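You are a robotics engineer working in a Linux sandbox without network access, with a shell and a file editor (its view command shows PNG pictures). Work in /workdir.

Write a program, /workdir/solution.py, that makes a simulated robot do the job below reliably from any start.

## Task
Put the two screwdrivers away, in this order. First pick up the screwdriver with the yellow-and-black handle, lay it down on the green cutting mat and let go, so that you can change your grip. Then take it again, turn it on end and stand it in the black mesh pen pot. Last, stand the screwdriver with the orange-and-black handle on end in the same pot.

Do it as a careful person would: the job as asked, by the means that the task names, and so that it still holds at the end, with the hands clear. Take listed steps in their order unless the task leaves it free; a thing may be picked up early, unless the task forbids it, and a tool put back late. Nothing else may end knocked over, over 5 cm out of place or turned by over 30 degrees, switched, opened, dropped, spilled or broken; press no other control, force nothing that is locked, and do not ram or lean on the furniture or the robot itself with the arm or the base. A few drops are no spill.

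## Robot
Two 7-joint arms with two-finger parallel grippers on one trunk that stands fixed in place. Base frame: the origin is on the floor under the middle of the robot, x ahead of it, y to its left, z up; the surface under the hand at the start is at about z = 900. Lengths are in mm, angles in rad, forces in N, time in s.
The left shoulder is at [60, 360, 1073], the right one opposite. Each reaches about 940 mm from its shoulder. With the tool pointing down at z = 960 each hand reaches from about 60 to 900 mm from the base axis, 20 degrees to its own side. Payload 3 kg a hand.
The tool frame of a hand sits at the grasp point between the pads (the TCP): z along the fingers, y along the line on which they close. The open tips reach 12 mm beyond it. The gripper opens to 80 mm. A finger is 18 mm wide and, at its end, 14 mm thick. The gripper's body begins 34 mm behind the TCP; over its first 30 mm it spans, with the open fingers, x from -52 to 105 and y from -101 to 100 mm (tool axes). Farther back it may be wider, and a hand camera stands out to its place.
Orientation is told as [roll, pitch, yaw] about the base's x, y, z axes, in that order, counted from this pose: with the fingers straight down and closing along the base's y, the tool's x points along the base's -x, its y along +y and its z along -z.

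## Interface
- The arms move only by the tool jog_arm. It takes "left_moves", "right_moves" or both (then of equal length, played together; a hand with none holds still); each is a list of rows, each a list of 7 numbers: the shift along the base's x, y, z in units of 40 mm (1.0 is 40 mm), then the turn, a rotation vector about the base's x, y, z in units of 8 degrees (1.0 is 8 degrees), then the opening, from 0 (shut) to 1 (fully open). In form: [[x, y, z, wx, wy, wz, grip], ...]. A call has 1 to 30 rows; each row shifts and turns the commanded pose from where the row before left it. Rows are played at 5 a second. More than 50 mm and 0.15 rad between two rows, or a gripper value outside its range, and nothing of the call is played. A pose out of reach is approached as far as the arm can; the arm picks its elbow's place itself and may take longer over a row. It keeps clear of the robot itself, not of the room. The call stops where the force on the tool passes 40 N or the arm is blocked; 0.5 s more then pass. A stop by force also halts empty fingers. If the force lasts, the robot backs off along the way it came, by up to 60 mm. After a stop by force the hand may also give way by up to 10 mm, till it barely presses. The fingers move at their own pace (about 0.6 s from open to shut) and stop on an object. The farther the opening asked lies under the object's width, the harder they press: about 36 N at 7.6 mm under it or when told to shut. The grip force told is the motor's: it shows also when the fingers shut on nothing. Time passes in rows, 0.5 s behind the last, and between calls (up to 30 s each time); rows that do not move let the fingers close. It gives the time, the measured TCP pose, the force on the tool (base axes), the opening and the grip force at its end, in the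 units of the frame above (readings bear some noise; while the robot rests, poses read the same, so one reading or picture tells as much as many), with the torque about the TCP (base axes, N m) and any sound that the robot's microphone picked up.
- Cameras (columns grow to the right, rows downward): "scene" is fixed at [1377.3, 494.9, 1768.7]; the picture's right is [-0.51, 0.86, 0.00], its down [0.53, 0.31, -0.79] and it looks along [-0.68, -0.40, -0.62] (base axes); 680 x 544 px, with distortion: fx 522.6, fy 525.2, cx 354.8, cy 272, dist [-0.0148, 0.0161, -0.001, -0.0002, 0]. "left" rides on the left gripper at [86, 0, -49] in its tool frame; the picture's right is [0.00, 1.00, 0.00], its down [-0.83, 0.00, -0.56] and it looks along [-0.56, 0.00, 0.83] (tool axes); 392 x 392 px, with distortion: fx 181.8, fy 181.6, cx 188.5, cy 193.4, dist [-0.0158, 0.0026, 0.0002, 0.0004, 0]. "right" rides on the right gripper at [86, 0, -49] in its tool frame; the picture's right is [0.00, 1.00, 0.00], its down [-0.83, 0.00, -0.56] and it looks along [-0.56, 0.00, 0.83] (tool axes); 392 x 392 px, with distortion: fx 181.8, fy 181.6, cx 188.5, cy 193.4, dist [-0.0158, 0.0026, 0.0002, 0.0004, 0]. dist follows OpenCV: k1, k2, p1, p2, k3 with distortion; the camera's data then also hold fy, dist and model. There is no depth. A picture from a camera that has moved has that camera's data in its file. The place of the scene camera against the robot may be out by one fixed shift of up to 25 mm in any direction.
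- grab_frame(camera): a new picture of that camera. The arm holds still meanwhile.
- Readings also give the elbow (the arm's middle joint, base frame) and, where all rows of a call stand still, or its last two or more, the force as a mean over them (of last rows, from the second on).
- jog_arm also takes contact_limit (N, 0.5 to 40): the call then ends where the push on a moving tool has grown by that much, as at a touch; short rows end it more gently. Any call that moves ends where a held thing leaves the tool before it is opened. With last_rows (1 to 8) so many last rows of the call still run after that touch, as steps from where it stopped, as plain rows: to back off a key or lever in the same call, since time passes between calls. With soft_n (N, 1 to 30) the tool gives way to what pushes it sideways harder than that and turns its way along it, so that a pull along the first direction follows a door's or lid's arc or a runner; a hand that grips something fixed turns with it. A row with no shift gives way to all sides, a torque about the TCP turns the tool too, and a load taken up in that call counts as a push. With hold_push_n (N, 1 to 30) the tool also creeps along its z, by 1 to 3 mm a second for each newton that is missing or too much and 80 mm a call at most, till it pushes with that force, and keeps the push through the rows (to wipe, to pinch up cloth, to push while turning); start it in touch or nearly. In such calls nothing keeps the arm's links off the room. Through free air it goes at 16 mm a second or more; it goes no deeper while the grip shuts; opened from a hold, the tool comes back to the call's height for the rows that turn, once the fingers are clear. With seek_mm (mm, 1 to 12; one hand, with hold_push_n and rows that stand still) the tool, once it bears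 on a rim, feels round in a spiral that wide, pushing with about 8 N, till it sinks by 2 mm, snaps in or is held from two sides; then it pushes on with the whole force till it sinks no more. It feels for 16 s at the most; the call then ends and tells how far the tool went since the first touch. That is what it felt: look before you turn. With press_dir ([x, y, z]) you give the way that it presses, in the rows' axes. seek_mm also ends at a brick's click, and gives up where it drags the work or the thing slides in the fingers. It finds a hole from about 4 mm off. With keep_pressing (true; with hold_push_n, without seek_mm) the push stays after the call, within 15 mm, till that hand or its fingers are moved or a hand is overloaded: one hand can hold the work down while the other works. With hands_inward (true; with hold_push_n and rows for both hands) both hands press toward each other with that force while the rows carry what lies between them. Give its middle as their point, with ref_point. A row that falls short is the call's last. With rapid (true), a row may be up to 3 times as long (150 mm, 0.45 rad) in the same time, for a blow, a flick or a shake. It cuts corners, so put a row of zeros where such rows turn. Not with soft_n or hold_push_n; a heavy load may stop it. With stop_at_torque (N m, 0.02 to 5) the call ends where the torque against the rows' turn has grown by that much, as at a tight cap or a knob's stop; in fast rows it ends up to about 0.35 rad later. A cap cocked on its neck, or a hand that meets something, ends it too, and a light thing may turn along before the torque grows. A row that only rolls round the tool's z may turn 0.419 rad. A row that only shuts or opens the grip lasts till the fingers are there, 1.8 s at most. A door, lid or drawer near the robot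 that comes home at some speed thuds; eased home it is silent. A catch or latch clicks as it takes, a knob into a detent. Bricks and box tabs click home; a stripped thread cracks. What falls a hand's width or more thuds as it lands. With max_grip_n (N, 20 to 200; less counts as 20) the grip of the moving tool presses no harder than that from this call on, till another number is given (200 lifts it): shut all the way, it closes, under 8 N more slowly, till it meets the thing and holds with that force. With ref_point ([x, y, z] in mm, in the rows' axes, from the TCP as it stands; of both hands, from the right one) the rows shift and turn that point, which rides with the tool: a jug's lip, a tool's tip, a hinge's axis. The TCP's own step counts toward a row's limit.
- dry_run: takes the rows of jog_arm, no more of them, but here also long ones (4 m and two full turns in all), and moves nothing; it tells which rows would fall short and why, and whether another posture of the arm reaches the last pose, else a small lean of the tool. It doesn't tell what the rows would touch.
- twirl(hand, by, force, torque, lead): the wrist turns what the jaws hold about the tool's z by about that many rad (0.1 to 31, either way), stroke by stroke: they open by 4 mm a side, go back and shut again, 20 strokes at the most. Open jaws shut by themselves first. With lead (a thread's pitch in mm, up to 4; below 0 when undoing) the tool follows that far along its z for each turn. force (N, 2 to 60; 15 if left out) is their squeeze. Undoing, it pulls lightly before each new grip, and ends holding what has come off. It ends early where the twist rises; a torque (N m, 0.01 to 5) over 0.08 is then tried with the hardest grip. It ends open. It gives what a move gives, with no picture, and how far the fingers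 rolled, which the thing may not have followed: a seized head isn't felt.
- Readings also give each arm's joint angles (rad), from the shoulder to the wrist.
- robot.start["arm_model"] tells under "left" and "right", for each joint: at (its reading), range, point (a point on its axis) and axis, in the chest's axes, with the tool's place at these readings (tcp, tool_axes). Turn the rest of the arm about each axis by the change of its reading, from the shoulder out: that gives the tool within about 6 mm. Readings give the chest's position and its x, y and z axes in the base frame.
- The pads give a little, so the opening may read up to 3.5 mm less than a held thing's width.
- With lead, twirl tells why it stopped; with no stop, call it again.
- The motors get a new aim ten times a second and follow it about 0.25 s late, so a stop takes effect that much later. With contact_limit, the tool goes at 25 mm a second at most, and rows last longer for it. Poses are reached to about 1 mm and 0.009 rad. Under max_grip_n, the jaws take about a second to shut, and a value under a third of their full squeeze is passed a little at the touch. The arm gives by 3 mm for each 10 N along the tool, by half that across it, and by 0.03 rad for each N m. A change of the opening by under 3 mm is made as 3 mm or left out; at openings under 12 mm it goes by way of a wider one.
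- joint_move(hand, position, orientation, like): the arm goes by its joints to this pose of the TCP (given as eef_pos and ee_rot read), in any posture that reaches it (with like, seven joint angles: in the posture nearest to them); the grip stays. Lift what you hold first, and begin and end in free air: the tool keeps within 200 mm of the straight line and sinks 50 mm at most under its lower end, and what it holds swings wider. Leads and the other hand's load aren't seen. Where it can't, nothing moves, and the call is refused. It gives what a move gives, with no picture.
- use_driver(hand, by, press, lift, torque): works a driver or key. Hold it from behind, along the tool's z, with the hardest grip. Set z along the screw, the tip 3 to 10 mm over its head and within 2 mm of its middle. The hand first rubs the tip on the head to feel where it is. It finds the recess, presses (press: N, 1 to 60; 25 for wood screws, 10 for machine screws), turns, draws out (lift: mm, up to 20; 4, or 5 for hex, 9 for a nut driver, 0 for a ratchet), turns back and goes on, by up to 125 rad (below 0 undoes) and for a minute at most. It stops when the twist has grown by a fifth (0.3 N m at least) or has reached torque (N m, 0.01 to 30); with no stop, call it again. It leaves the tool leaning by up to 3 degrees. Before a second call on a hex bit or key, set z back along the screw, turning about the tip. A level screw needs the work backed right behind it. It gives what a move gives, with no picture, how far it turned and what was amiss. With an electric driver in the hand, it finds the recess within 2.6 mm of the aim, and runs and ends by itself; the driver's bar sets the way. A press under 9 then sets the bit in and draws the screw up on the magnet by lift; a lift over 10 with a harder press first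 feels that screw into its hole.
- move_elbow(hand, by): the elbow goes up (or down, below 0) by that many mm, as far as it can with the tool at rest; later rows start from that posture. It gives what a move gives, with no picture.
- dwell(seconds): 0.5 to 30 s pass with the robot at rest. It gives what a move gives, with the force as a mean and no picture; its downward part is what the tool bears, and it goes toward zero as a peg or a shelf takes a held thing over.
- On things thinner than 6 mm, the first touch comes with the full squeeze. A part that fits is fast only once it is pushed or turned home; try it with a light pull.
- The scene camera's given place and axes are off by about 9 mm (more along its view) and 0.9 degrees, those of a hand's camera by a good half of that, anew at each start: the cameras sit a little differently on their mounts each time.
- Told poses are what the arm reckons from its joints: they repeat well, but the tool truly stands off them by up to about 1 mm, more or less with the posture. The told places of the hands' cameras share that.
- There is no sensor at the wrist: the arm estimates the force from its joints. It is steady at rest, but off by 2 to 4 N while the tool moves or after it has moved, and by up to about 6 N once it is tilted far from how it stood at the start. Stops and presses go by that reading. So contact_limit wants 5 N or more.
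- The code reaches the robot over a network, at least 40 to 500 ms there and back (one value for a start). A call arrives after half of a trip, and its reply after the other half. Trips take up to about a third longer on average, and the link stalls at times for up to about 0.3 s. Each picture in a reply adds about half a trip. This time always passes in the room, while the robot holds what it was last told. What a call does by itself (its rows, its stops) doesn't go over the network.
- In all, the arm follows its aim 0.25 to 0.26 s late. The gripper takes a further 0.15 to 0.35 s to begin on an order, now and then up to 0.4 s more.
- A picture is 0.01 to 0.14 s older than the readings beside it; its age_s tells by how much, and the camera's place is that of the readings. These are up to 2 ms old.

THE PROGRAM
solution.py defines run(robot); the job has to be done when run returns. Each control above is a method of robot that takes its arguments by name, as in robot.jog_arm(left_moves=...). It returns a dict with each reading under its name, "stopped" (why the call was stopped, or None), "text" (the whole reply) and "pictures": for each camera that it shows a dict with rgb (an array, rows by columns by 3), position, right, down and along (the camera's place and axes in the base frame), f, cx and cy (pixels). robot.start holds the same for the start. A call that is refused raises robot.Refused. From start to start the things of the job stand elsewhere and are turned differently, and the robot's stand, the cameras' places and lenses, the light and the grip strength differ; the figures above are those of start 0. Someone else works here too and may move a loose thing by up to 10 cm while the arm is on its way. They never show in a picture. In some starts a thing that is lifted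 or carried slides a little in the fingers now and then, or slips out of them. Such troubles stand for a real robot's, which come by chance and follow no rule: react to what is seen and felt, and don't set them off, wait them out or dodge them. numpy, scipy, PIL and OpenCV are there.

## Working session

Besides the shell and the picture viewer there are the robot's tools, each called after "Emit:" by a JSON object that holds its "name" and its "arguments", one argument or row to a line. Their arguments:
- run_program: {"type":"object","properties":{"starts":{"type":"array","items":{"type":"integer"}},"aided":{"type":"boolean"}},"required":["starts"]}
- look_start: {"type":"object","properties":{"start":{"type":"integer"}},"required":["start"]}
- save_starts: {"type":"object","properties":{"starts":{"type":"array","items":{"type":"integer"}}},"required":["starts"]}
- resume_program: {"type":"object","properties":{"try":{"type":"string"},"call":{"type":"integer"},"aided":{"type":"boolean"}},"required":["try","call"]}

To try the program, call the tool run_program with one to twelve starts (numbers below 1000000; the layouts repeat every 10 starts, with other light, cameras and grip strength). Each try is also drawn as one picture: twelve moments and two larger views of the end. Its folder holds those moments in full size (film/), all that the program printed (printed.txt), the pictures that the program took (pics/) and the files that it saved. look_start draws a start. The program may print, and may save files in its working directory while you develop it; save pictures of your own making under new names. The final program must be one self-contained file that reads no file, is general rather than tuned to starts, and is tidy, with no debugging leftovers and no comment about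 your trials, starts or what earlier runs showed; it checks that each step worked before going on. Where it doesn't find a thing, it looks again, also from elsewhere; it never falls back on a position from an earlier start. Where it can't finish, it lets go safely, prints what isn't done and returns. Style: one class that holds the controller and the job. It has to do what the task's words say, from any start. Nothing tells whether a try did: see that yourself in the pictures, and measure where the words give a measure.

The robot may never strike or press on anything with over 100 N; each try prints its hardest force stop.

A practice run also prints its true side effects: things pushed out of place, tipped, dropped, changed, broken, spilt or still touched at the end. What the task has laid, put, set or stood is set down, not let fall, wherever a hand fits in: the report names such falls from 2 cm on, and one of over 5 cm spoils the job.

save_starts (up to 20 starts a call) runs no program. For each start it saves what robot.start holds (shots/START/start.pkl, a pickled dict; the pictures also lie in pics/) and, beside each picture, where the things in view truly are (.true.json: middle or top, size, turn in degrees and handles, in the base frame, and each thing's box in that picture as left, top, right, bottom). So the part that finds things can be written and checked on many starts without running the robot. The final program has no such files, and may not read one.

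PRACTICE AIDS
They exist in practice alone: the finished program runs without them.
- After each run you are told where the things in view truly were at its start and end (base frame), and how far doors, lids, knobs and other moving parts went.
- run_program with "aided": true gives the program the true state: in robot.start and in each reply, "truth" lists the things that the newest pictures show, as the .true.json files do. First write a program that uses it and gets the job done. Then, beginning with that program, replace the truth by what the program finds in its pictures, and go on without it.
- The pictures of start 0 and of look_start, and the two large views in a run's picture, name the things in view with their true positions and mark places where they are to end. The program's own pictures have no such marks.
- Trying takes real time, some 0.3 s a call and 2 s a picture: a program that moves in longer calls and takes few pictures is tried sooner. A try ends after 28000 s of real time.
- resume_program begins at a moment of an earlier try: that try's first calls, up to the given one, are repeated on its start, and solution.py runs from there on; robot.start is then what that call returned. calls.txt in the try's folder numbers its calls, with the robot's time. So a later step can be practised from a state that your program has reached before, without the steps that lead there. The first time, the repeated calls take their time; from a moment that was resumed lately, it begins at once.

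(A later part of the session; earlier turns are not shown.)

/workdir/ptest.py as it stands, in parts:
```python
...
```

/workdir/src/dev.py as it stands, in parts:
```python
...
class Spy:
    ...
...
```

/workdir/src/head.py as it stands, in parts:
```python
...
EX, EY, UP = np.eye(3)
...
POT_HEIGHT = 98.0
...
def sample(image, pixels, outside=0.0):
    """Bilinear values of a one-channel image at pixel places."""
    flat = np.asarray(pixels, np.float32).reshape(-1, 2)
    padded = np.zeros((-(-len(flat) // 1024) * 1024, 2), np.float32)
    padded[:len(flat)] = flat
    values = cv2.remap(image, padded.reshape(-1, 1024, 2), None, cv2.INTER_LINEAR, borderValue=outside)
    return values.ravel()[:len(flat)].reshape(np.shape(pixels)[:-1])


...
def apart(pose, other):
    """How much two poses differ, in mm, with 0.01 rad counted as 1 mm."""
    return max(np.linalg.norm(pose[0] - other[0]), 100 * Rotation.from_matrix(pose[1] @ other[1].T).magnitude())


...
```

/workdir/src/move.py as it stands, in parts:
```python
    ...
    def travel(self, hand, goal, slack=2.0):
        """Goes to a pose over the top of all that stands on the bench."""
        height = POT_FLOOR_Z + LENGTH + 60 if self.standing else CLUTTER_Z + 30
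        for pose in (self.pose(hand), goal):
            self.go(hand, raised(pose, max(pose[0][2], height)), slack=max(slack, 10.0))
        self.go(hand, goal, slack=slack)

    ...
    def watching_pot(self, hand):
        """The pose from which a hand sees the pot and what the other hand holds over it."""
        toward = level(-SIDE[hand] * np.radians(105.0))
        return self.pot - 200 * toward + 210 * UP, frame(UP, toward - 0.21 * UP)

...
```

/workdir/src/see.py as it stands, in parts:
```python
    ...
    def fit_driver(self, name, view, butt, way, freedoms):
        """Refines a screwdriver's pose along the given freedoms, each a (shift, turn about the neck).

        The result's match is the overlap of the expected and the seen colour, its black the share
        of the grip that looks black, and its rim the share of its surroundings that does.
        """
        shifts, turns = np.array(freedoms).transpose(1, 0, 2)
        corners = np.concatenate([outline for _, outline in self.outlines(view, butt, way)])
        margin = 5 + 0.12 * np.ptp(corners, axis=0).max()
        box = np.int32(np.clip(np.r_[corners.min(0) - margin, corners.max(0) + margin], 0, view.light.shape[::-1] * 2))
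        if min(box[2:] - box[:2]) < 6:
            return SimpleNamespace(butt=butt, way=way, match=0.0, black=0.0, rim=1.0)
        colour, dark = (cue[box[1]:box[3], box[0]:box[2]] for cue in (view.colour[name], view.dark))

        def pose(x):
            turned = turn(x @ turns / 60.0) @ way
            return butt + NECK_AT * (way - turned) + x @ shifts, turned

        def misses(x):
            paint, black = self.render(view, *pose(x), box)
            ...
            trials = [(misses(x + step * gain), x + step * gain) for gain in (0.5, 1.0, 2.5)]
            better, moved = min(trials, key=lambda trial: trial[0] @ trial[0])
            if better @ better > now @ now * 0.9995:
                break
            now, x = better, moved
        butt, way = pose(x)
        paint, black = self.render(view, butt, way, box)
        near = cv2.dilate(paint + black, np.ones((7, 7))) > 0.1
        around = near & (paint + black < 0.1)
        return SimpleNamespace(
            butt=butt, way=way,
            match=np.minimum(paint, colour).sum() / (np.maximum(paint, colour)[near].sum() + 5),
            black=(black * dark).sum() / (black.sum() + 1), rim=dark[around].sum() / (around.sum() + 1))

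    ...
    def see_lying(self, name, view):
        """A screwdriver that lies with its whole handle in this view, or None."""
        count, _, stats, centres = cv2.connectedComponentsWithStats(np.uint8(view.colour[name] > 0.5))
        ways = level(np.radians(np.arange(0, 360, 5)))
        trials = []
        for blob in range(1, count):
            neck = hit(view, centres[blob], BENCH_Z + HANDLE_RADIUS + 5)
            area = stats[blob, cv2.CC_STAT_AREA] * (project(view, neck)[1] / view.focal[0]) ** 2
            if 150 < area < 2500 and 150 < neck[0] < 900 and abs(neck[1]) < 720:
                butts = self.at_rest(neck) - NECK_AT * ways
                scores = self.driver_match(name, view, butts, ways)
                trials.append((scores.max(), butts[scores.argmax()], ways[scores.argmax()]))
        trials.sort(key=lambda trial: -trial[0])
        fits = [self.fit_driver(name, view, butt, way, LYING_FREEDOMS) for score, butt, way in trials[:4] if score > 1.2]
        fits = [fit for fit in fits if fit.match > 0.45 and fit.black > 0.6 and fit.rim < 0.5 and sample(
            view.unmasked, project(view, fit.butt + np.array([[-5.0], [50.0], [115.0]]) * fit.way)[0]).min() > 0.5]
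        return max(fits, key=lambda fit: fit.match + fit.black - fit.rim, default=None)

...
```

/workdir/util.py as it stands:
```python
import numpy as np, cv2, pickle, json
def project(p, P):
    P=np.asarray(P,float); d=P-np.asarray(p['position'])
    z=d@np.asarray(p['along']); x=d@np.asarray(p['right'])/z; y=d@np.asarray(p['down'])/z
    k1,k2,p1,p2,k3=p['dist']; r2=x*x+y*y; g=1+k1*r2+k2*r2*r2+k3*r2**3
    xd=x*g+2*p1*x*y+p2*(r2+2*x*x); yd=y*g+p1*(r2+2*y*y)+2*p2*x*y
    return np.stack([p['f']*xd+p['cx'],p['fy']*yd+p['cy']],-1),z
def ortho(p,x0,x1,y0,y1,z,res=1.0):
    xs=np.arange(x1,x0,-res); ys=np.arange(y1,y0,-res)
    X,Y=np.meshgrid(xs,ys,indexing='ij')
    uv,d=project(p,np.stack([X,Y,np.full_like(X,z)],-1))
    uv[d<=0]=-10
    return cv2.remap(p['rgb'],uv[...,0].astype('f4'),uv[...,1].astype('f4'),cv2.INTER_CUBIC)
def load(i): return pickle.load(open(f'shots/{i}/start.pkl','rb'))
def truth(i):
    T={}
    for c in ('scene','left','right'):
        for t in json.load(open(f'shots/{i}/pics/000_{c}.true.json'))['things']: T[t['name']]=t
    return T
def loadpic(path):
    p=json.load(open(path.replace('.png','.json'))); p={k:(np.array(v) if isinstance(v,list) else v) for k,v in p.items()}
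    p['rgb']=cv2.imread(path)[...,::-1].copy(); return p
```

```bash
        """Finds a lying screwdriver, where it was last seen or anywhere else. Returns the hand that is over it."""
        for guess in chain([self.lying[name]], (self.see_lying(name, view) for view in self.sweep())):
            hand = guess and self.overlook(name, guess)
            if hand:
                return hand
        raise RuntimeError(f"the {name} screwdriver was not found")

    # ------------------------------------------------------------------ picking up and laying down

    def choose_grip(self, hand, name, by_shaft):
        """The grip (along, lean, facing) that leaves the hand the most room; None if none will do."""
        grips = [(SHAFT_GRIP, SHAFT_LEAN, 1), (SHAFT_GRIP - 12, SHAFT_LEAN / 2, 1)] if by_shaft else [
            (HANDLE_GRIP + shift, 0.0, facing) for shift in (0, -18, 12) for facing in (1, -1)]
        rated = []
        for rank, grip in enumerate(grips):
            pose = self.gripping(self.lying[name], *grip)
            outline = pose[0] + HAND_OUTLINE @ pose[1].T
            if self.wrist_room(hand, pose) > 0 and gap(outline, self.pot).min() > POT_RADIUS + 2:
                rated.append((min(self.room(outline).min(), 15.0) - 2 * rank, grip, pose))
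        for room, grip, pose in sorted(rated, key=lambda option: -option[0]):
            if (room > -25 or not by_shaft) and self.reachable(hand, raised(pose, pose[0][2] + 80), pose):
                return grip
        return None

    def still_there(self, name, hand, grip, tolerance):
        """Looks at a screwdriver from close by. Returns its pose if the place to grip it has not moved."""
        last = self.lying[name]
        seen = self.fit_driver(name, self.look(hand), last.butt, last.way, LYING_FREEDOMS)
        shift = self.gripping(seen, *grip)[0] - self.gripping(last, *grip)[0]
        return seen if seen.match > 0.35 and np.linalg.norm(shift - 0.4 * (shift @ last.way) * last.way) < tolerance else None

    def pick_up(self, name, by_shaft):
        """Grips a lying screwdriver, by its handle if its shaft can't be taken. Returns the hand."""
        for _ in range(5):
            hand = self.find(name)
            grip = by_shaft and self.choose_grip(hand, name, True) or self.choose_grip(hand, name, False)
            if not grip:
                raise RuntimeError(f"there is no room for the hand at the {name} screwdriver")
            pose = self.gripping(self.lying[name], *grip)
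            if apart(self.pose(hand), (self.pose(hand)[0], pose[1])) > 50:
                self.travel(hand, raised(pose, BENCH_Z + 220), slack=10.0)
            self.go(hand, raised(pose, pose[0][2] + 80), stride=25.0)
            seen = self.still_there(name, hand, grip, 15.0)
            if not seen:
                continue
            self.lying[name] = seen
            pose = self.gripping(seen, *grip)
            self.go(hand, raised(pose, pose[0][2] + 70), stride=25.0)
            if self.lower(hand, pose, pose[0][2] + 4) and self.still_there(name, hand, grip, 10.0):
                on_shaft = grip[0] > NECK_AT
                width = self.set_opening(hand, 0.0)
                if 3.0 < width < 9.0 if on_shaft else 22.0 < width < 40.0:
                    position, axes = self.pose(hand)
                    way = unit(axes.T @ seen.way * [1, 0, 1])
                    gripped = axes.T @ (seen.butt + grip[0] * seen.way - position) * [1, 0, 1]
                    self.held[hand] = SimpleNamespace(name=name, butt=gripped - grip[0] * way, way=way, by_shaft=on_shaft)
                    return hand
                self.set_opening(hand, 1.0)
        raise RuntimeError(f"the {name} screwdriver could not be gripped")

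    def choose_spot(self, hand, on_mat):
        """The pose for laying the held screwdriver on bare ground, where the hand can then take it by its shaft."""
        held, here = self.held[hand], self.pose(hand)[0]
        ground = self.plan.bare_mat if on_mat else self.plan.bare
        room = self.room(plan_points(BENCH_Z + 50))
        cells = plan_points(BENCH_Z + HANDLE_RADIUS)
        butts = cells[::2, ::2][(ground[::2, ::2] > 14) & (SIDE[hand] * cells[::2, ::2, 1] > -60)]
        along, radius = np.arange(0.0, LENGTH + 10, 20.0), np.repeat([20.0, 8.0], 6)
        spots = []
        for way in level(np.radians(np.arange(0, 360, 15))):
            margin = (on_plan(ground, butts[:, None] + along[:, None] * way) - radius).min(1, initial=np.inf)
            places, margin = butts[margin > 0], margin[margin > 0]
            poses = [self.placing(held, STILL, way, UP),
                     self.gripping(SimpleNamespace(butt=STILL, way=way), SHAFT_GRIP, SHAFT_LEAN)]
            score = np.minimum(2 * margin, 30.0)
            for offset, axes in poses:
                positions = places + offset
                strain = np.abs(wrap(azimuth(-axes[:, 0]) - self.easy_yaw(hand, positions)))
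                score = np.min([score, on_plan(room, positions[:, None] + HAND_OUTLINE @ axes.T).min(1),
                                200 * (WRIST_RANGE - 0.1 - strain), SIDE[hand] * positions[:, 1] - 20,
                                (gap(positions, SHOULDER[hand]) - 240) / 2, (780 - gap(positions, SHOULDER[hand])) / 2], axis=0)
            swing = abs(self.attitude(hand, (here, poses[0][1]))[2] - self.attitude(hand, self.pose(hand))[2])
            score -= 0.01 * gap(places + poses[0][0], here) + 0.5 * swing
            if len(places):
                spots.append((score.max(), places[score.argmax()], way))
        for score, butt, way in sorted(spots, key=lambda spot: -spot[0])[:8]:
            spot = SimpleNamespace(butt=butt + (self.at_rest(butt + HANDLE_GRIP * way) - butt) * UP, way=way)
            pose = self.placing(held, spot.butt, way, UP)
            if score > -45 and self.reachable(hand, raised(pose, CLUTTER_Z), pose, self.gripping(spot, SHAFT_GRIP, SHAFT_LEAN)):
                return pose
        raise RuntimeError("no bare place was found to lay the screwdriver on")

    def carry(self, hand, goal):
        """Lifts the held screwdriver and takes it to above a pose, as low as the things on the way allow."""
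        held, start = self.held[hand], self.pose(hand)
        body = np.vstack([held.butt + np.linspace(0, LENGTH, 8)[:, None] * held.way, HAND_OUTLINE])
        for height in BENCH_Z + np.array([65.0, 100.0, 150.0, 270.0, 380.0]):
            way = self.path(hand, raised(start, height), raised(goal, height))
            points = np.array([position + body @ axes.T for position, axes in way]) - 18 * UP
            if points[..., 2].min() > BENCH_Z + 35 and self.room(points).min() > 18:
                break
        self.go(hand, raised(start, height), stride=20.0, slack=5.0)
        self.go(hand, raised(goal, height), stride=25.0)

    def lay_down(self, hand, on_mat):
        """Lays the held screwdriver on a bare place, lets go and lifts the hand."""
        pose = self.choose_spot(hand, on_mat)
        self.carry(hand, pose)
        self.go(hand, raised(pose, min(self.pose(hand)[0][2], pose[0][2] + 90)), stride=20.0)
        if not self.lower(hand, raised(pose, pose[0][2] - 5), pose[0][2] + 6):
            self.lower(hand, raised(pose, pose[0][2] - 5), pose[0][2] + 6, touch=10.0)
        self.forget_held(hand)
        self.set_opening(hand, 1.0)
        self.go(hand, raised(self.pose(hand), BENCH_Z + 120), stride=20.0, slack=5.0)

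    def lay_on_mat(self, name):
        self.lay_down(self.pick_up(name, by_shaft=False), on_mat=True)
        self.find(name)
        driver = self.lying[name]
        if on_plan(self.plan.mat, driver.butt + np.array([[10.0], [LENGTH - 30]]) * driver.way).min() < 0.5:
            raise RuntimeError(f"the {name} screwdriver does not lie on the mat")
        self.laid_on_mat = True

    # ------------------------------------------------------------------ standing in the pot

    def place_in_pot(self, hand):
        """Where the butt is to stand, from the pot's axis, and which way the tip is to point.

        The first screwdriver leans on the wall away from where the second hand will come from;
        the second stands opposite it.
        """
        if self.standing:
            side, offset, lean = -level(azimuth(sum(self.standing.values()))), 17.5, np.radians(2.0)
        else:
            side, offset, lean = level(SIDE[hand] * np.radians(120.0)), 15.0, np.radians(5.5)
        return offset * side, UP * np.cos(lean) + side * np.sin(lean)

    def line_up(self, hand, offset, way, back):
        """Brings the held screwdriver over its place in the pot, guided by the other hand's camera."""
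        held, watcher = self.held[hand], OTHER[hand]
        for _ in range(8):
            self.travel(watcher, self.watching_pot(watcher), slack=25.0) if apart(
                self.pose(watcher), self.watching_pot(watcher)) > 25 else None
            view = self.look(watcher)
            expected = self.pot
            self.find_pot(chain([view], self.sweep()))
            over = at_height(self.pot + offset, POT_RIM_Z + 25) + (POT_HEIGHT / 2) * (way - UP) * [1, 1, 0] * 0
            if gap(self.pot, expected) > 30 or apart(self.pose(watcher), self.watching_pot(watcher)) > 60:
                self.park(watcher)
                self.travel(hand, self.placing(held, over + 90 * back, way, back))
                continue
            seen = self.see_held(hand, view)
            if seen.match < 0.4:
                raise RuntimeError(f"the {held.name} screwdriver is not seen in the hand")
            position, axes = self.pose(hand)
            held.butt, held.way = axes.T @ (seen.butt - position), axes.T @ seen.way
            if np.linalg.norm(seen.butt - over) < 2.5 and seen.way @ way > np.cos(0.04):
                return
            self.go(hand, self.placing(held, over, way, back), stride=15.0, slack=1.0)
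        raise RuntimeError(f"the {held.name} screwdriver could not be lined up with the pot")

    def sink(self, hand):
        """Lowers the held screwdriver into the pot. Returns whether it is seen to stand on the pot's floor."""
        held = self.held[hand]
        position, axes = self.pose(hand)
        seated = POT_FLOOR_Z - (axes @ held.butt)[2]
        goal = at_height(position, seated - 10), axes
        if not self.lower(hand, goal, seated + 6) and self.pose(hand)[0][2] < seated + POT_HEIGHT - 15:
            self.lower(hand, goal, seated + 6, touch=13.0)
        view = self.look(OTHER[hand])
        pot, seen = self.see_pot(view), self.see_held(hand, view, may_swing=False)
        if not pot or seen.match < 0.2:
            return False
        self.pot = pot.foot
        return gap(seen.butt, self.pot) < POT_RADIUS - 5 and seen.butt[2] < POT_FLOOR_Z + 10

    def check_standing(self):
        """Notes which screwdrivers both hands' cameras see standing in the pot."""
        views = [self.look(hand) for hand in SIDE]
        necks = {name: self.see_standing(name, views) for name in HUES}
        self.standing = {name: neck for name, neck in necks.items() if neck is not None}

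    def stand_in_pot(self, name):
        """Takes a lying screwdriver by its shaft, turns it on end and stands it in the pot."""
        hand = self.pick_up(name, by_shaft=True)
        held = self.held[hand]
        if not held.by_shaft:
            self.lay_down(hand, on_mat=False)
            return
        offset, way = self.place_in_pot(hand)
        back = level(SIDE[hand] * np.radians(60.0))
        upright = self.placing(held, at_height(self.pot + 105 * back, POT_RIM_Z + 25), way, back)
        self.carry(hand, (upright[0], self.placing(held, STILL, -level(SIDE[hand] * np.radians(40.0)), UP)[1]))
        self.go(hand, upright, stride=20.0)
        for _ in range(3):
            self.line_up(hand, offset, way, back)
            over = self.pose(hand)
            if self.sink(hand):
                break
            self.go(hand, over, stride=10.0)
            offset = 0.8 * offset
        else:
            raise RuntimeError(f"the {name} screwdriver did not go down into the pot")
        self.held[hand], self.lying[name] = None, None
        self.standing[name] = offset
        for opening in (0.2, 0.45):
            self.set_opening(hand, opening)
        position, axes = self.pose(hand)
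        self.go(hand, (position - 100 * axes[:, 2], axes), stride=15.0, slack=5.0)
        self.set_opening(hand, 1.0)
        self.check_standing()

    # ------------------------------------------------------------------ the job

    def stand_back(self):
        """Lays down what a hand still holds and draws both hands back."""
        for hand in sorted(SIDE, key=lambda hand: bool(self.held[hand])):
            if self.held[hand]:
                self.lay_down(hand, on_mat=False)
            if self.opening[hand] < 1.0:
                self.set_opening(hand, 1.0)
            self.park(hand)

    def let_go(self):
        """Lowers what a hand still holds straight down till it rests, and opens the hand."""
        for hand in SIDE:
            with suppress(RuntimeError, self.robot.Refused):
                if self.held[hand]:
                    self.lower(hand, raised(self.pose(hand), BENCH_Z + HANDLE_RADIUS), BENCH_Z + 25)
            self.held[hand] = None
            with suppress(RuntimeError, self.robot.Refused):
                self.set_opening(hand, 1.0)
                self.park(hand)

    def steps_left(self):
        """What is still to do, in order, each as its words and its action."""
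        steps = [("look the bench over", self.survey)] if self.plan is None else []
        if not self.laid_on_mat:
            steps.append(("lay the yellow screwdriver on the mat", partial(self.lay_on_mat, "yellow")))
        return steps + [(f"stand the {name} screwdriver in the pot", partial(self.stand_in_pot, name))
                        for name in HUES if name not in self.standing]

    def run(self):
        self.overviews = [self.develop(hand, self.robot.start["pictures"][hand]) for hand in SIDE]
        for _ in range(14):
            try:
                if self.steps_left():
                    self.steps_left()[0][1]()
                if not self.steps_left():
                    self.stand_back()
                    print("Both screwdrivers stand in the pot.")
                    return
            except (RuntimeError, self.robot.Refused) as setback:
                print(f"Setback: {setback}.")
                try:
                    self.stand_back()
                except (RuntimeError, self.robot.Refused):
                    self.let_go()
        self.let_go()
        print("Not done: " + "; ".join(words for words, _ in self.steps_left()) + ".")
E
sed -i 's/^from types import SimpleNamespace/from contextlib import suppress\nfrom functools import partial\nfrom itertools import chain\nfrom types import SimpleNamespace/' src/head.py
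cat > src/tail.py <<'E'


def run(robot):
    ScrewdriverJob(robot).run()
E
cat > src/dev.py <<'E'


import pickle, time, traceback
TN={'yellow':'flat screwdriver','orange':'cross screwdriver','pot':'pen pot'}
def fmt(x):
    if isinstance(x,SimpleNamespace): return '{'+' '.join(f'{k}={fmt(v)}' for k,v in vars(x).items() if k not in('rgb','light','dark','colour','unmasked','green','pale','room','told_eye','told_axes','focal','centre','dist','axes'))+'}'
    if isinstance(x,np.ndarray): return str(np.round(x,2 if np.abs(x).max(initial=0)<1.1 else 1).tolist()) if x.size<8 and x.ndim<2 else 'arr'
    if isinstance(x,(float,np.floating)): return f'{x:.2f}'
    if isinstance(x,(tuple,list)): return '('+','.join(fmt(v) for v in x)+')'
    if isinstance(x,dict): return '{'+','.join(f'{k}:{fmt(v)}' for k,v in x.items())+'}'
    return str(x)[:90]
class Spy:
    def __init__(s,robot,log): s.r=robot; s.log=log; s.start=robot.start; s.Refused=robot.Refused; s.n=0; s.k=0; s.T={}; s.t=0
    def __getattr__(s,name):
        def call(**kw):
            r=getattr(s.r,name)(**kw); s.k+=1; s.t=r.get('time_s',s.t)
            if name=='grab_frame':
                s.n+=1; pickle.dump(r,open(f"v{s.n:02d}_{kw['camera']}.pkl",'wb'))
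                T={t['name']:t for t in r.get('truth',[])}
                s.log(f"PIC v{s.n:02d} {kw['camera']} call {s.k} "+' '.join(f"{k}:{T[v]['centre']} yaw {T[v]['yaw']} tilt {T[v]['tilt']}"+(f" butt {fmt(np.array(T[v]['centre'])-(T[v]['size'][0]/2+3)*(level(np.radians(T[v]['yaw']))*np.cos(np.radians(T[v]['tilt']))+UP*np.sin(np.radians(T[v]['tilt']))))}" if k!='pot' else '') for k,v in TN.items() if v in T))
            elif name=='jog_arm':
                h='left' if 'left_moves' in kw else 'right'
                s.log(f"  jog {s.k} {h} n{len(kw[h+'_moves'])} {kw.get('contact_limit','')} t {s.t} at {r[h+'_eef_pos']} w {r[h+'_width']} g {r[h+'_grasp_force']} F {r[h+'_ft_force']} q7 {r[h+'_joint angles'][6]} {(r['stopped'] or '')[:110]} {'SOUND '+str(r.get('sound')) if r.get('sound') else ''}")
            elif name=='dry_run' and 'every row' not in r['text']: s.log('  dry '+r['text'][:300])
            return r
        return call
def run(robot):
    f=open('log.txt','w')
    def log(t): f.write(t+'\n'); f.flush()
    job=ScrewdriverJob(Spy(robot,log))
    def wrap_(name):
        fn=getattr(job,name)
        def w(*a,**k):
            t=time.process_time()
            try: r=fn(*a,**k)
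            except Exception as e:
                log(f'{name} RAISED {e!r}'); raise
            log(f"{name}({','.join(x for x in a if isinstance(x,str))}) -> {fmt(r)} [{time.process_time()-t:.1f}s]")
            if name in('choose_spot','survey'): pickle.dump({k:v for k,v in vars(job).items() if k in('plan','pot','lying','mount','held')},open(f'state_{name}_{job.robot.k}.pkl','wb'))
            return r
        setattr(job,name,w)
    for n in ('see_pot','solve_mount','see_lying','see_held','see_standing','still_there','choose_grip','choose_spot','sink','survey','lay_on_mat','stand_in_pot','pick_up','stand_back','line_up'): wrap_(n)
    fd=job.fit_driver
    def fit(name,view,butt,way,fr):
        r=fd(name,view,butt,way,fr); log(f'    fit {name} {fmt(r)}'); return r
    job.fit_driver=fit
    job.run()
E
cat > build.sh <<'E'
#!/bin/sh
cd /workdir
cat src/head.py src/see.py src/plan.py src/move.py src/job.py > core.py
cat core.py src/tail.py > final.py
if [ "$1" = final ]; then cp final.py solution.py; else cat core.py src/dev.py > solution.py; fi
python3 -c "import ast;ast.parse(open('solution.py').read())"
E
chmod +x build.sh; ./build.sh; python3 -m pyflakes final.py 2>&1 | head
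cat > ptest.py <<'E'
import glob,pickle,time,sys
from core import *
from util import truth,load
def pic(f):
    r=pickle.load(open(f,'rb')); return list(r['pictures'].items())[0]
def job(st): return ScrewdriverJob(SimpleNamespace(start=load(st)))
if __name__=='__main__':
  from mont import mont
  ims=[]
  for st in (1,2,3,5,6,7):
    p=job(st); T=truth(st); p.pot=at_height(T['pen pot']['centre'],900)
    for h in SIDE:
        vs=[p.develop(*pic(f)) for f in sorted(glob.glob(f'runs/005_start{st}/v*_{h}_*.pkl')) if 'pot' in f or 'obs' in f]
        p.mount[h]=p.solve_mount(vs,[p.see_pot(v,True).foot for v in vs])[0]
    fs=[f for f in sorted(glob.glob(f'runs/005_start{st}/v*.pkl')) if 'mat' not in f]
    p.overviews=[p.develop(h,load(st)['pictures'][h]) for h in SIDE]+[p.develop(*pic(f)) for f in fs]
    t=time.time(); p.draw_plan(); print(st,'plan %.1fs'%(time.time()-t)); s=''
    for v,tag in zip(p.overviews+[p.develop('scene',load(st)['pictures']['scene'])],['s','s']+[f.split('_')[-1][:-4] for f in fs]+['scene']):
        for n,tn in (('yellow','flat screwdriver'),('orange','cross screwdriver')):
            r=p.see_lying(n,v); t=T[tn]; d=level(np.radians(t['yaw'])); b=np.array(t['centre'])-d*(t['size'][0]/2+3)
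            if r is not None:
                e=r.butt+r.way*60-b-d*60; s+=f" {tag}.{n[0]}:{e@d:.0f},{e@np.cross(UP,d):.0f},{np.degrees(wrap(azimuth(r.way)-azimuth(d))):.0f}d {r.match:.2f}/{r.black:.2f}/{r.rim:.2f}"
                if tag=='top': p.lying[n]=r
    print('    ',s); p.draw_plan()
    room=p.room(plan_points(950.))
    im=np.dstack([np.clip(p.plan.bare*4,0,255),np.clip(p.plan.bare_mat*6,0,255),p.plan.mat*80]); im2=np.dstack([np.clip(room*3+100,0,255)*(room>0)]*2+[np.clip(room*2+100,0,255)])
    ims.append(cv2.resize(np.uint8(np.hstack([im,im2])[::-1,::-1]),None,fx=1.6,fy=1.0))
  cv2.imwrite('view/m.png',np.vstack(ims))
E
python3 ptest.py
```

```text
python3.13: No module named pyflakesTraceback (most recent call last):
  File "/workdir/ptest.py", line 17, in <module>
    t=time.time(); p.draw_plan(); print(st,'plan %.1fs'%(time.time()-t)); s=''
                   ~~~~~~~~~~~^^
  File "/workdir/core.py", line 430, in draw_plan
    green[better] = sample(view.green, pixels[better]) > 0.5
                    ~~~~~~^^^^^^^^^^^^^^^^^^^^^^^^^^^^
  File "/workdir/core.py", line 130, in sample
    values = cv2.remap(image, padded.reshape(-1, 1024, 2), None, cv2.INTER_LINEAR, borderValue=outside)
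cv2.error: OpenCV(4.12.0) /io/opencv/modules/imgproc/src/imgwarp.cpp:1703: error: (-215:Assertion failed) !_map1.empty() in function 'remap'
```

View /workdir/view/m.png

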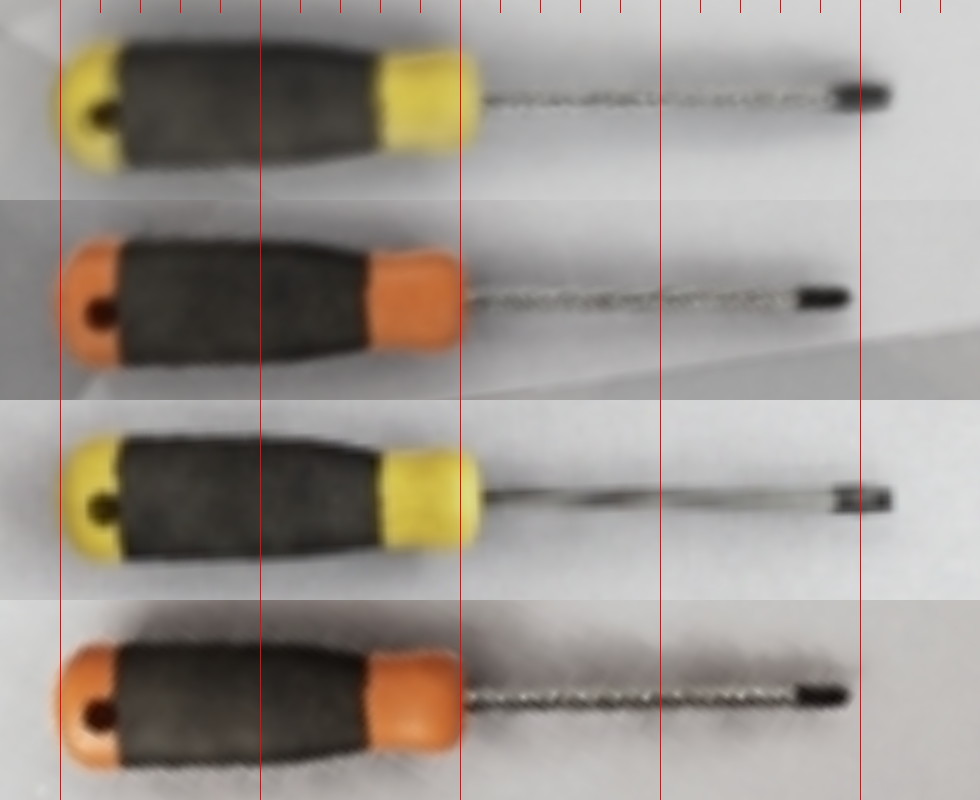

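```bash
cd /workdir; sed -i 's|padded = np.zeros((-(-len(flat) // 1024) \* 1024, 2), np.float32)|padded = np.zeros(((len(flat) // 1024 + 1) * 1024, 2), np.float32)|' src/head.py; ./build.sh; python3 ptest.py
```

```text
1 plan 0.3s
      s.y:-0,3,-1d 0.75/0.90/0.27 s.o:-1,-0,-0d 0.73/0.90/0.26 survey.y:-2,3,-1d 0.77/0.90/0.18 survey.o:-2,2,-0d 0.70/0.84/0.15 pot.y:-2,1,-1d 0.79/0.92/0.31 pot.o:-4,3,-0d 0.81/0.93/0.30 obs.o:-9,1,-2d 0.76/0.80/0.08 top.y:-1,2,-1d 0.83/0.95/0.25 pot.o:1,2,0d 0.80/0.92/0.29 pot.o:1,1,1d 0.80/0.92/0.32 obs.o:1,1,1d 0.80/0.92/0.32 top.o:1,1,1d 0.80/0.92/0.32 scene.y:12,11,-4d 0.78/0.90/0.00 scene.o:4,9,-4d 0.72/0.87/0.00
2 plan 0.2s
      survey.y:2,-0,1d 0.80/0.88/0.00 survey.o:1,-1,-1d 0.68/0.86/0.17 pot.y:0,-2,-2d 0.84/0.95/0.16 top.y:2,-0,0d 0.84/0.93/0.01 pot.y:3,-3,-2d 0.83/0.94/0.13 obs.y:2,-3,-5d 0.77/0.89/0.19 top.o:1,0,-1d 0.77/0.92/0.26 scene.y:-2,6,-5d 0.80/0.92/0.15 scene.o:4,5,-0d 0.77/0.87/0.28
3 plan 0.2s
      s.y:1,3,0d 0.82/0.90/0.24 s.o:-2,-1,-1d 0.71/0.86/0.26 survey.y:3,1,1d 0.78/0.86/0.04 survey.o:0,0,-1d 0.74/0.86/0.12 obs.o:-2,2,1d 0.70/0.69/0.20 top.y:2,1,-0d 0.77/0.87/0.24 pot.o:-2,-3,-1d 0.71/0.84/0.29 obs.y:3,3,5d 0.74/0.77/0.00 top.o:-1,1,-1d 0.79/0.91/0.24 scene.y:12,4,1d 0.73/0.78/0.00 scene.o:27,2,-1d 0.70/0.75/0.00
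5 plan 0.2s
      survey.y:-0,-1,1d 0.79/0.87/0.11 survey.o:-1,1,-1d 0.72/0.87/0.13 obs.o:-16,3,176d 0.76/0.88/0.02 top.y:1,-1,-1d 0.83/0.91/0.28 obs.y:3,-4,0d 0.73/0.66/0.01 top.o:-1,1,-1d 0.79/0.92/0.34 scene.y:24,-11,5d 0.76/0.88/0.00 scene.o:-26,-8,-4d 0.72/0.87/0.06
6 plan 0.2s
      s.y:-3,2,-2d 0.79/0.92/0.30 survey.y:-0,-0,-3d 0.73/0.88/0.23 survey.o:-1,1,-0d 0.76/0.87/0.36 pot.o:-3,2,2d 0.72/0.89/0.31 obs.o:-2,1,-1d 0.67/0.81/0.34 top.y:-0,2,-2d 0.80/0.92/0.29 pot.o:-3,2,1d 0.72/0.89/0.33 obs.y:5,-3,-1d 0.76/0.78/0.05 top.o:-1,1,-1d 0.80/0.91/0.48 scene.y:-9,-24,4d 0.78/0.89/0.00 scene.o:-8,-3,6d 0.73/0.90/0.41
7 plan 0.2s
      s.o:0,2,-1d 0.77/0.91/0.23 survey.y:2,2,-2d 0.75/0.94/0.36 survey.y:-20,3,178d 0.63/0.79/0.40 survey.o:0,-0,-0d 0.74/0.88/0.21 pot.y:4,-2,-3d 0.83/0.94/0.38 pot.y:3,-2,-3d 0.82/0.94/0.37 obs.y:3,-2,-3d 0.82/0.95/0.38 top.y:2,0,-1d 0.82/0.96/0.40 pot.y:-1,-0,-2d 0.83/0.95/0.41 obs.y:1,2,-1d 0.75/0.87/0.22 top.o:-0,-1,0d 0.79/0.93/0.31 scene.y:-23,-4,1d 0.72/0.91/0.40 scene.o:6,25,0d 0.73/0.83/0.31
```

View /workdir/view/m.png

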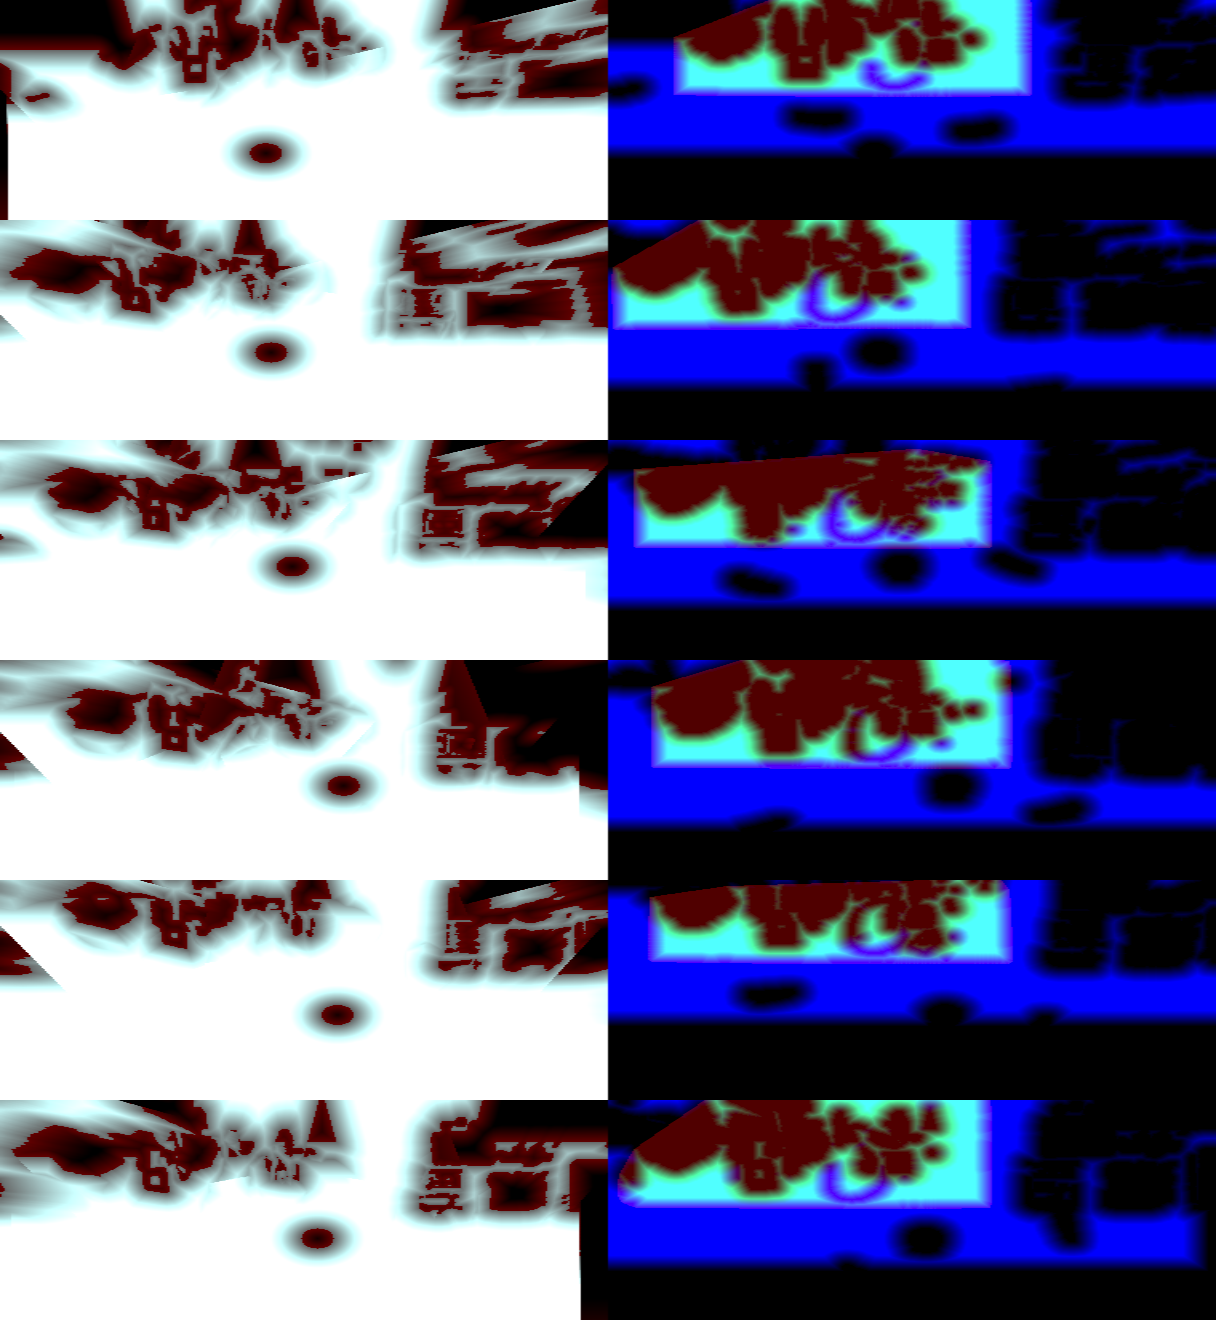

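```bash
cd /workdir; python3 - <<'E'
s=open('src/see.py').read()
s=s.replace('''        The result's match is the overlap of the expected and the seen colour, its black the share
        of the grip that looks black, and its rim the share of its surroundings that does.''','''        The result's match is the overlap of the expected and the seen colour, and its black the
        share of the grip that looks black.''')
s=s.replace(', rim=1.0)',')').replace('''        around = near & (paint + black < 0.1)
''','').replace(', rim=dark[around].sum() / (around.sum() + 1))',')').replace(' and fit.rim < 0.5','').replace(' - fit.rim','')
open('src/see.py','w').write(s)
s=open('src/job.py').read()
s=s.replace(' - fit.rim','').replace(" + (POT_HEIGHT / 2) * (way - UP) * [1, 1, 0] * 0","")
s=s.replace('''            self.travel(watcher, self.watching_pot(watcher), slack=25.0) if apart(
                self.pose(watcher), self.watching_pot(watcher)) > 25 else None
''','''            if apart(self.pose(watcher), self.watching_pot(watcher)) > 25:
                self.travel(watcher, self.watching_pot(watcher), slack=20.0)
''')
open('src/job.py','w').write(s)
E
sed -i 's|/{r.rim:.2f}||' ptest.py; ./build.sh; python3 ptest.py | grep -o '[a-z]*\.[yo]:-\?[0-9][0-9]\+,[^ ]* [^ ]*' | grep -v scene
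```

```text
obs.o:32,29,-97d 0.55/0.90
obs.o:-16,3,176d 0.76/0.88
survey.y:-20,3,178d 0.63/0.79
```

Emit:
{"name": "run_program", "arguments": {
  "starts": [4],
  "aided": true
}}

```text
start 4: the program ran to its end; ended at 230 s after 116 calls; force stops 0; side effects: none; picture: runs/006_start4/film.png
truly, at the start (base frame, mm): flat screwdriver middle [433.0, 226.0, 915.0], turned 83.0 degrees; cutting mat middle [798.0, 198.0, 901.0], turned -90.0 degrees; pen pot middle [355.0, -115.0, 949.0], turned 101.0 degrees; cross screwdriver middle [403.0, -346.0, 915.0], turned 65.0 degrees; programmer lid middle [599.0, -400.0, 959.0], turned to -0.0 degrees (shut 0.0, open 105.0); display lens middle [578.0, -38.0, 904.0], turned 145.0 degrees; board programmer middle [585.0, -400.0, 927.0], turned -90.0 degrees; flash button middle [527.0, -443.0, 943.0], slid to -0.0 (shut 0.0, open 2.0); brass check valve middle [655.0, 250.0, 925.0], turned 96.0 degrees; four-pin plug middle [717.0, -99.0, 905.0], turned 20.0 degrees; circuit board middle [671.0, -25.0, 906.0], turned 0.0 degrees; printed meter cover middle [615.0, 323.0, 928.0], turned 2.0 degrees; white probe lead middle [644.0, 86.0, 905.0]; grey printed turbine body middle [681.0, 42.0, 921.0], turned 97.0 degrees; flow meter middle [738.0, 216.0, 932.0], turned 62.0 degrees; white pressure sensor middle [753.0, -49.0, 922.0], turned 0.0 degrees
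truly, at the end (base frame, mm): flat screwdriver middle [339.0, -93.0, 1010.0], turned 116.0 degrees; cutting mat middle [798.0, 198.0, 901.0], turned -90.0 degrees; pen pot middle [353.0, -114.0, 949.0], turned 98.0 degrees; cross screwdriver middle [366.0, -130.0, 1005.0], turned -59.0 degrees; hand pump plunger middle [616.0, -560.0, 1022.0], slid to -0.0 (shut 0.0, open 35.0); flash button middle [527.0, -443.0, 943.0], slid to -0.0 (shut 0.0, open 2.0); programmer lid middle [599.0, -400.0, 959.0], turned to -0.0 degrees (shut 0.0, open 105.0); red vent tap middle [572.0, -642.0, 953.0], turned to 90.0 degrees (shut 0.0, open 90.0); brass port plug middle [616.0, -634.0, 960.0], turned -90.0 degrees; air proof tester middle [580.0, -600.0, 942.0], turned -90.0 degrees; board programmer middle [585.0, -400.0, 927.0], turned -90.0 degrees; printed meter cover middle [629.0, 323.0, 928.0], turned 2.0 degrees
truly, parts that move: programmer lid turns from 0 (shut) to 105 (open) degrees: -0 at the start, -0 to -0 on the way, -0 at the end; flash button slides from 0 (shut) to 2 (open) mm: -0 at the start, -0 to -0 on the way, -0 at the end; hand pump plunger slides from 0 (shut) to 35 (open) mm: -0 at the start, -0 to -0 on the way, -0 at the end; red vent tap turns from 0 (shut) to 90 (open) degrees: 90 at the start, 90 to 90 on the way, 90 at the end; brass union nut turns from 0 (shut) to 360 (open) degrees: -0 at the start, -0 to 3.5 on the way, 3.5 at the end; logger rocker switch turns from -11 (shut) to 11 (open) degrees: -11 at the start, -11 to -11 on the way, -11 at the end
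Both screwdrivers stand in the pot.
```

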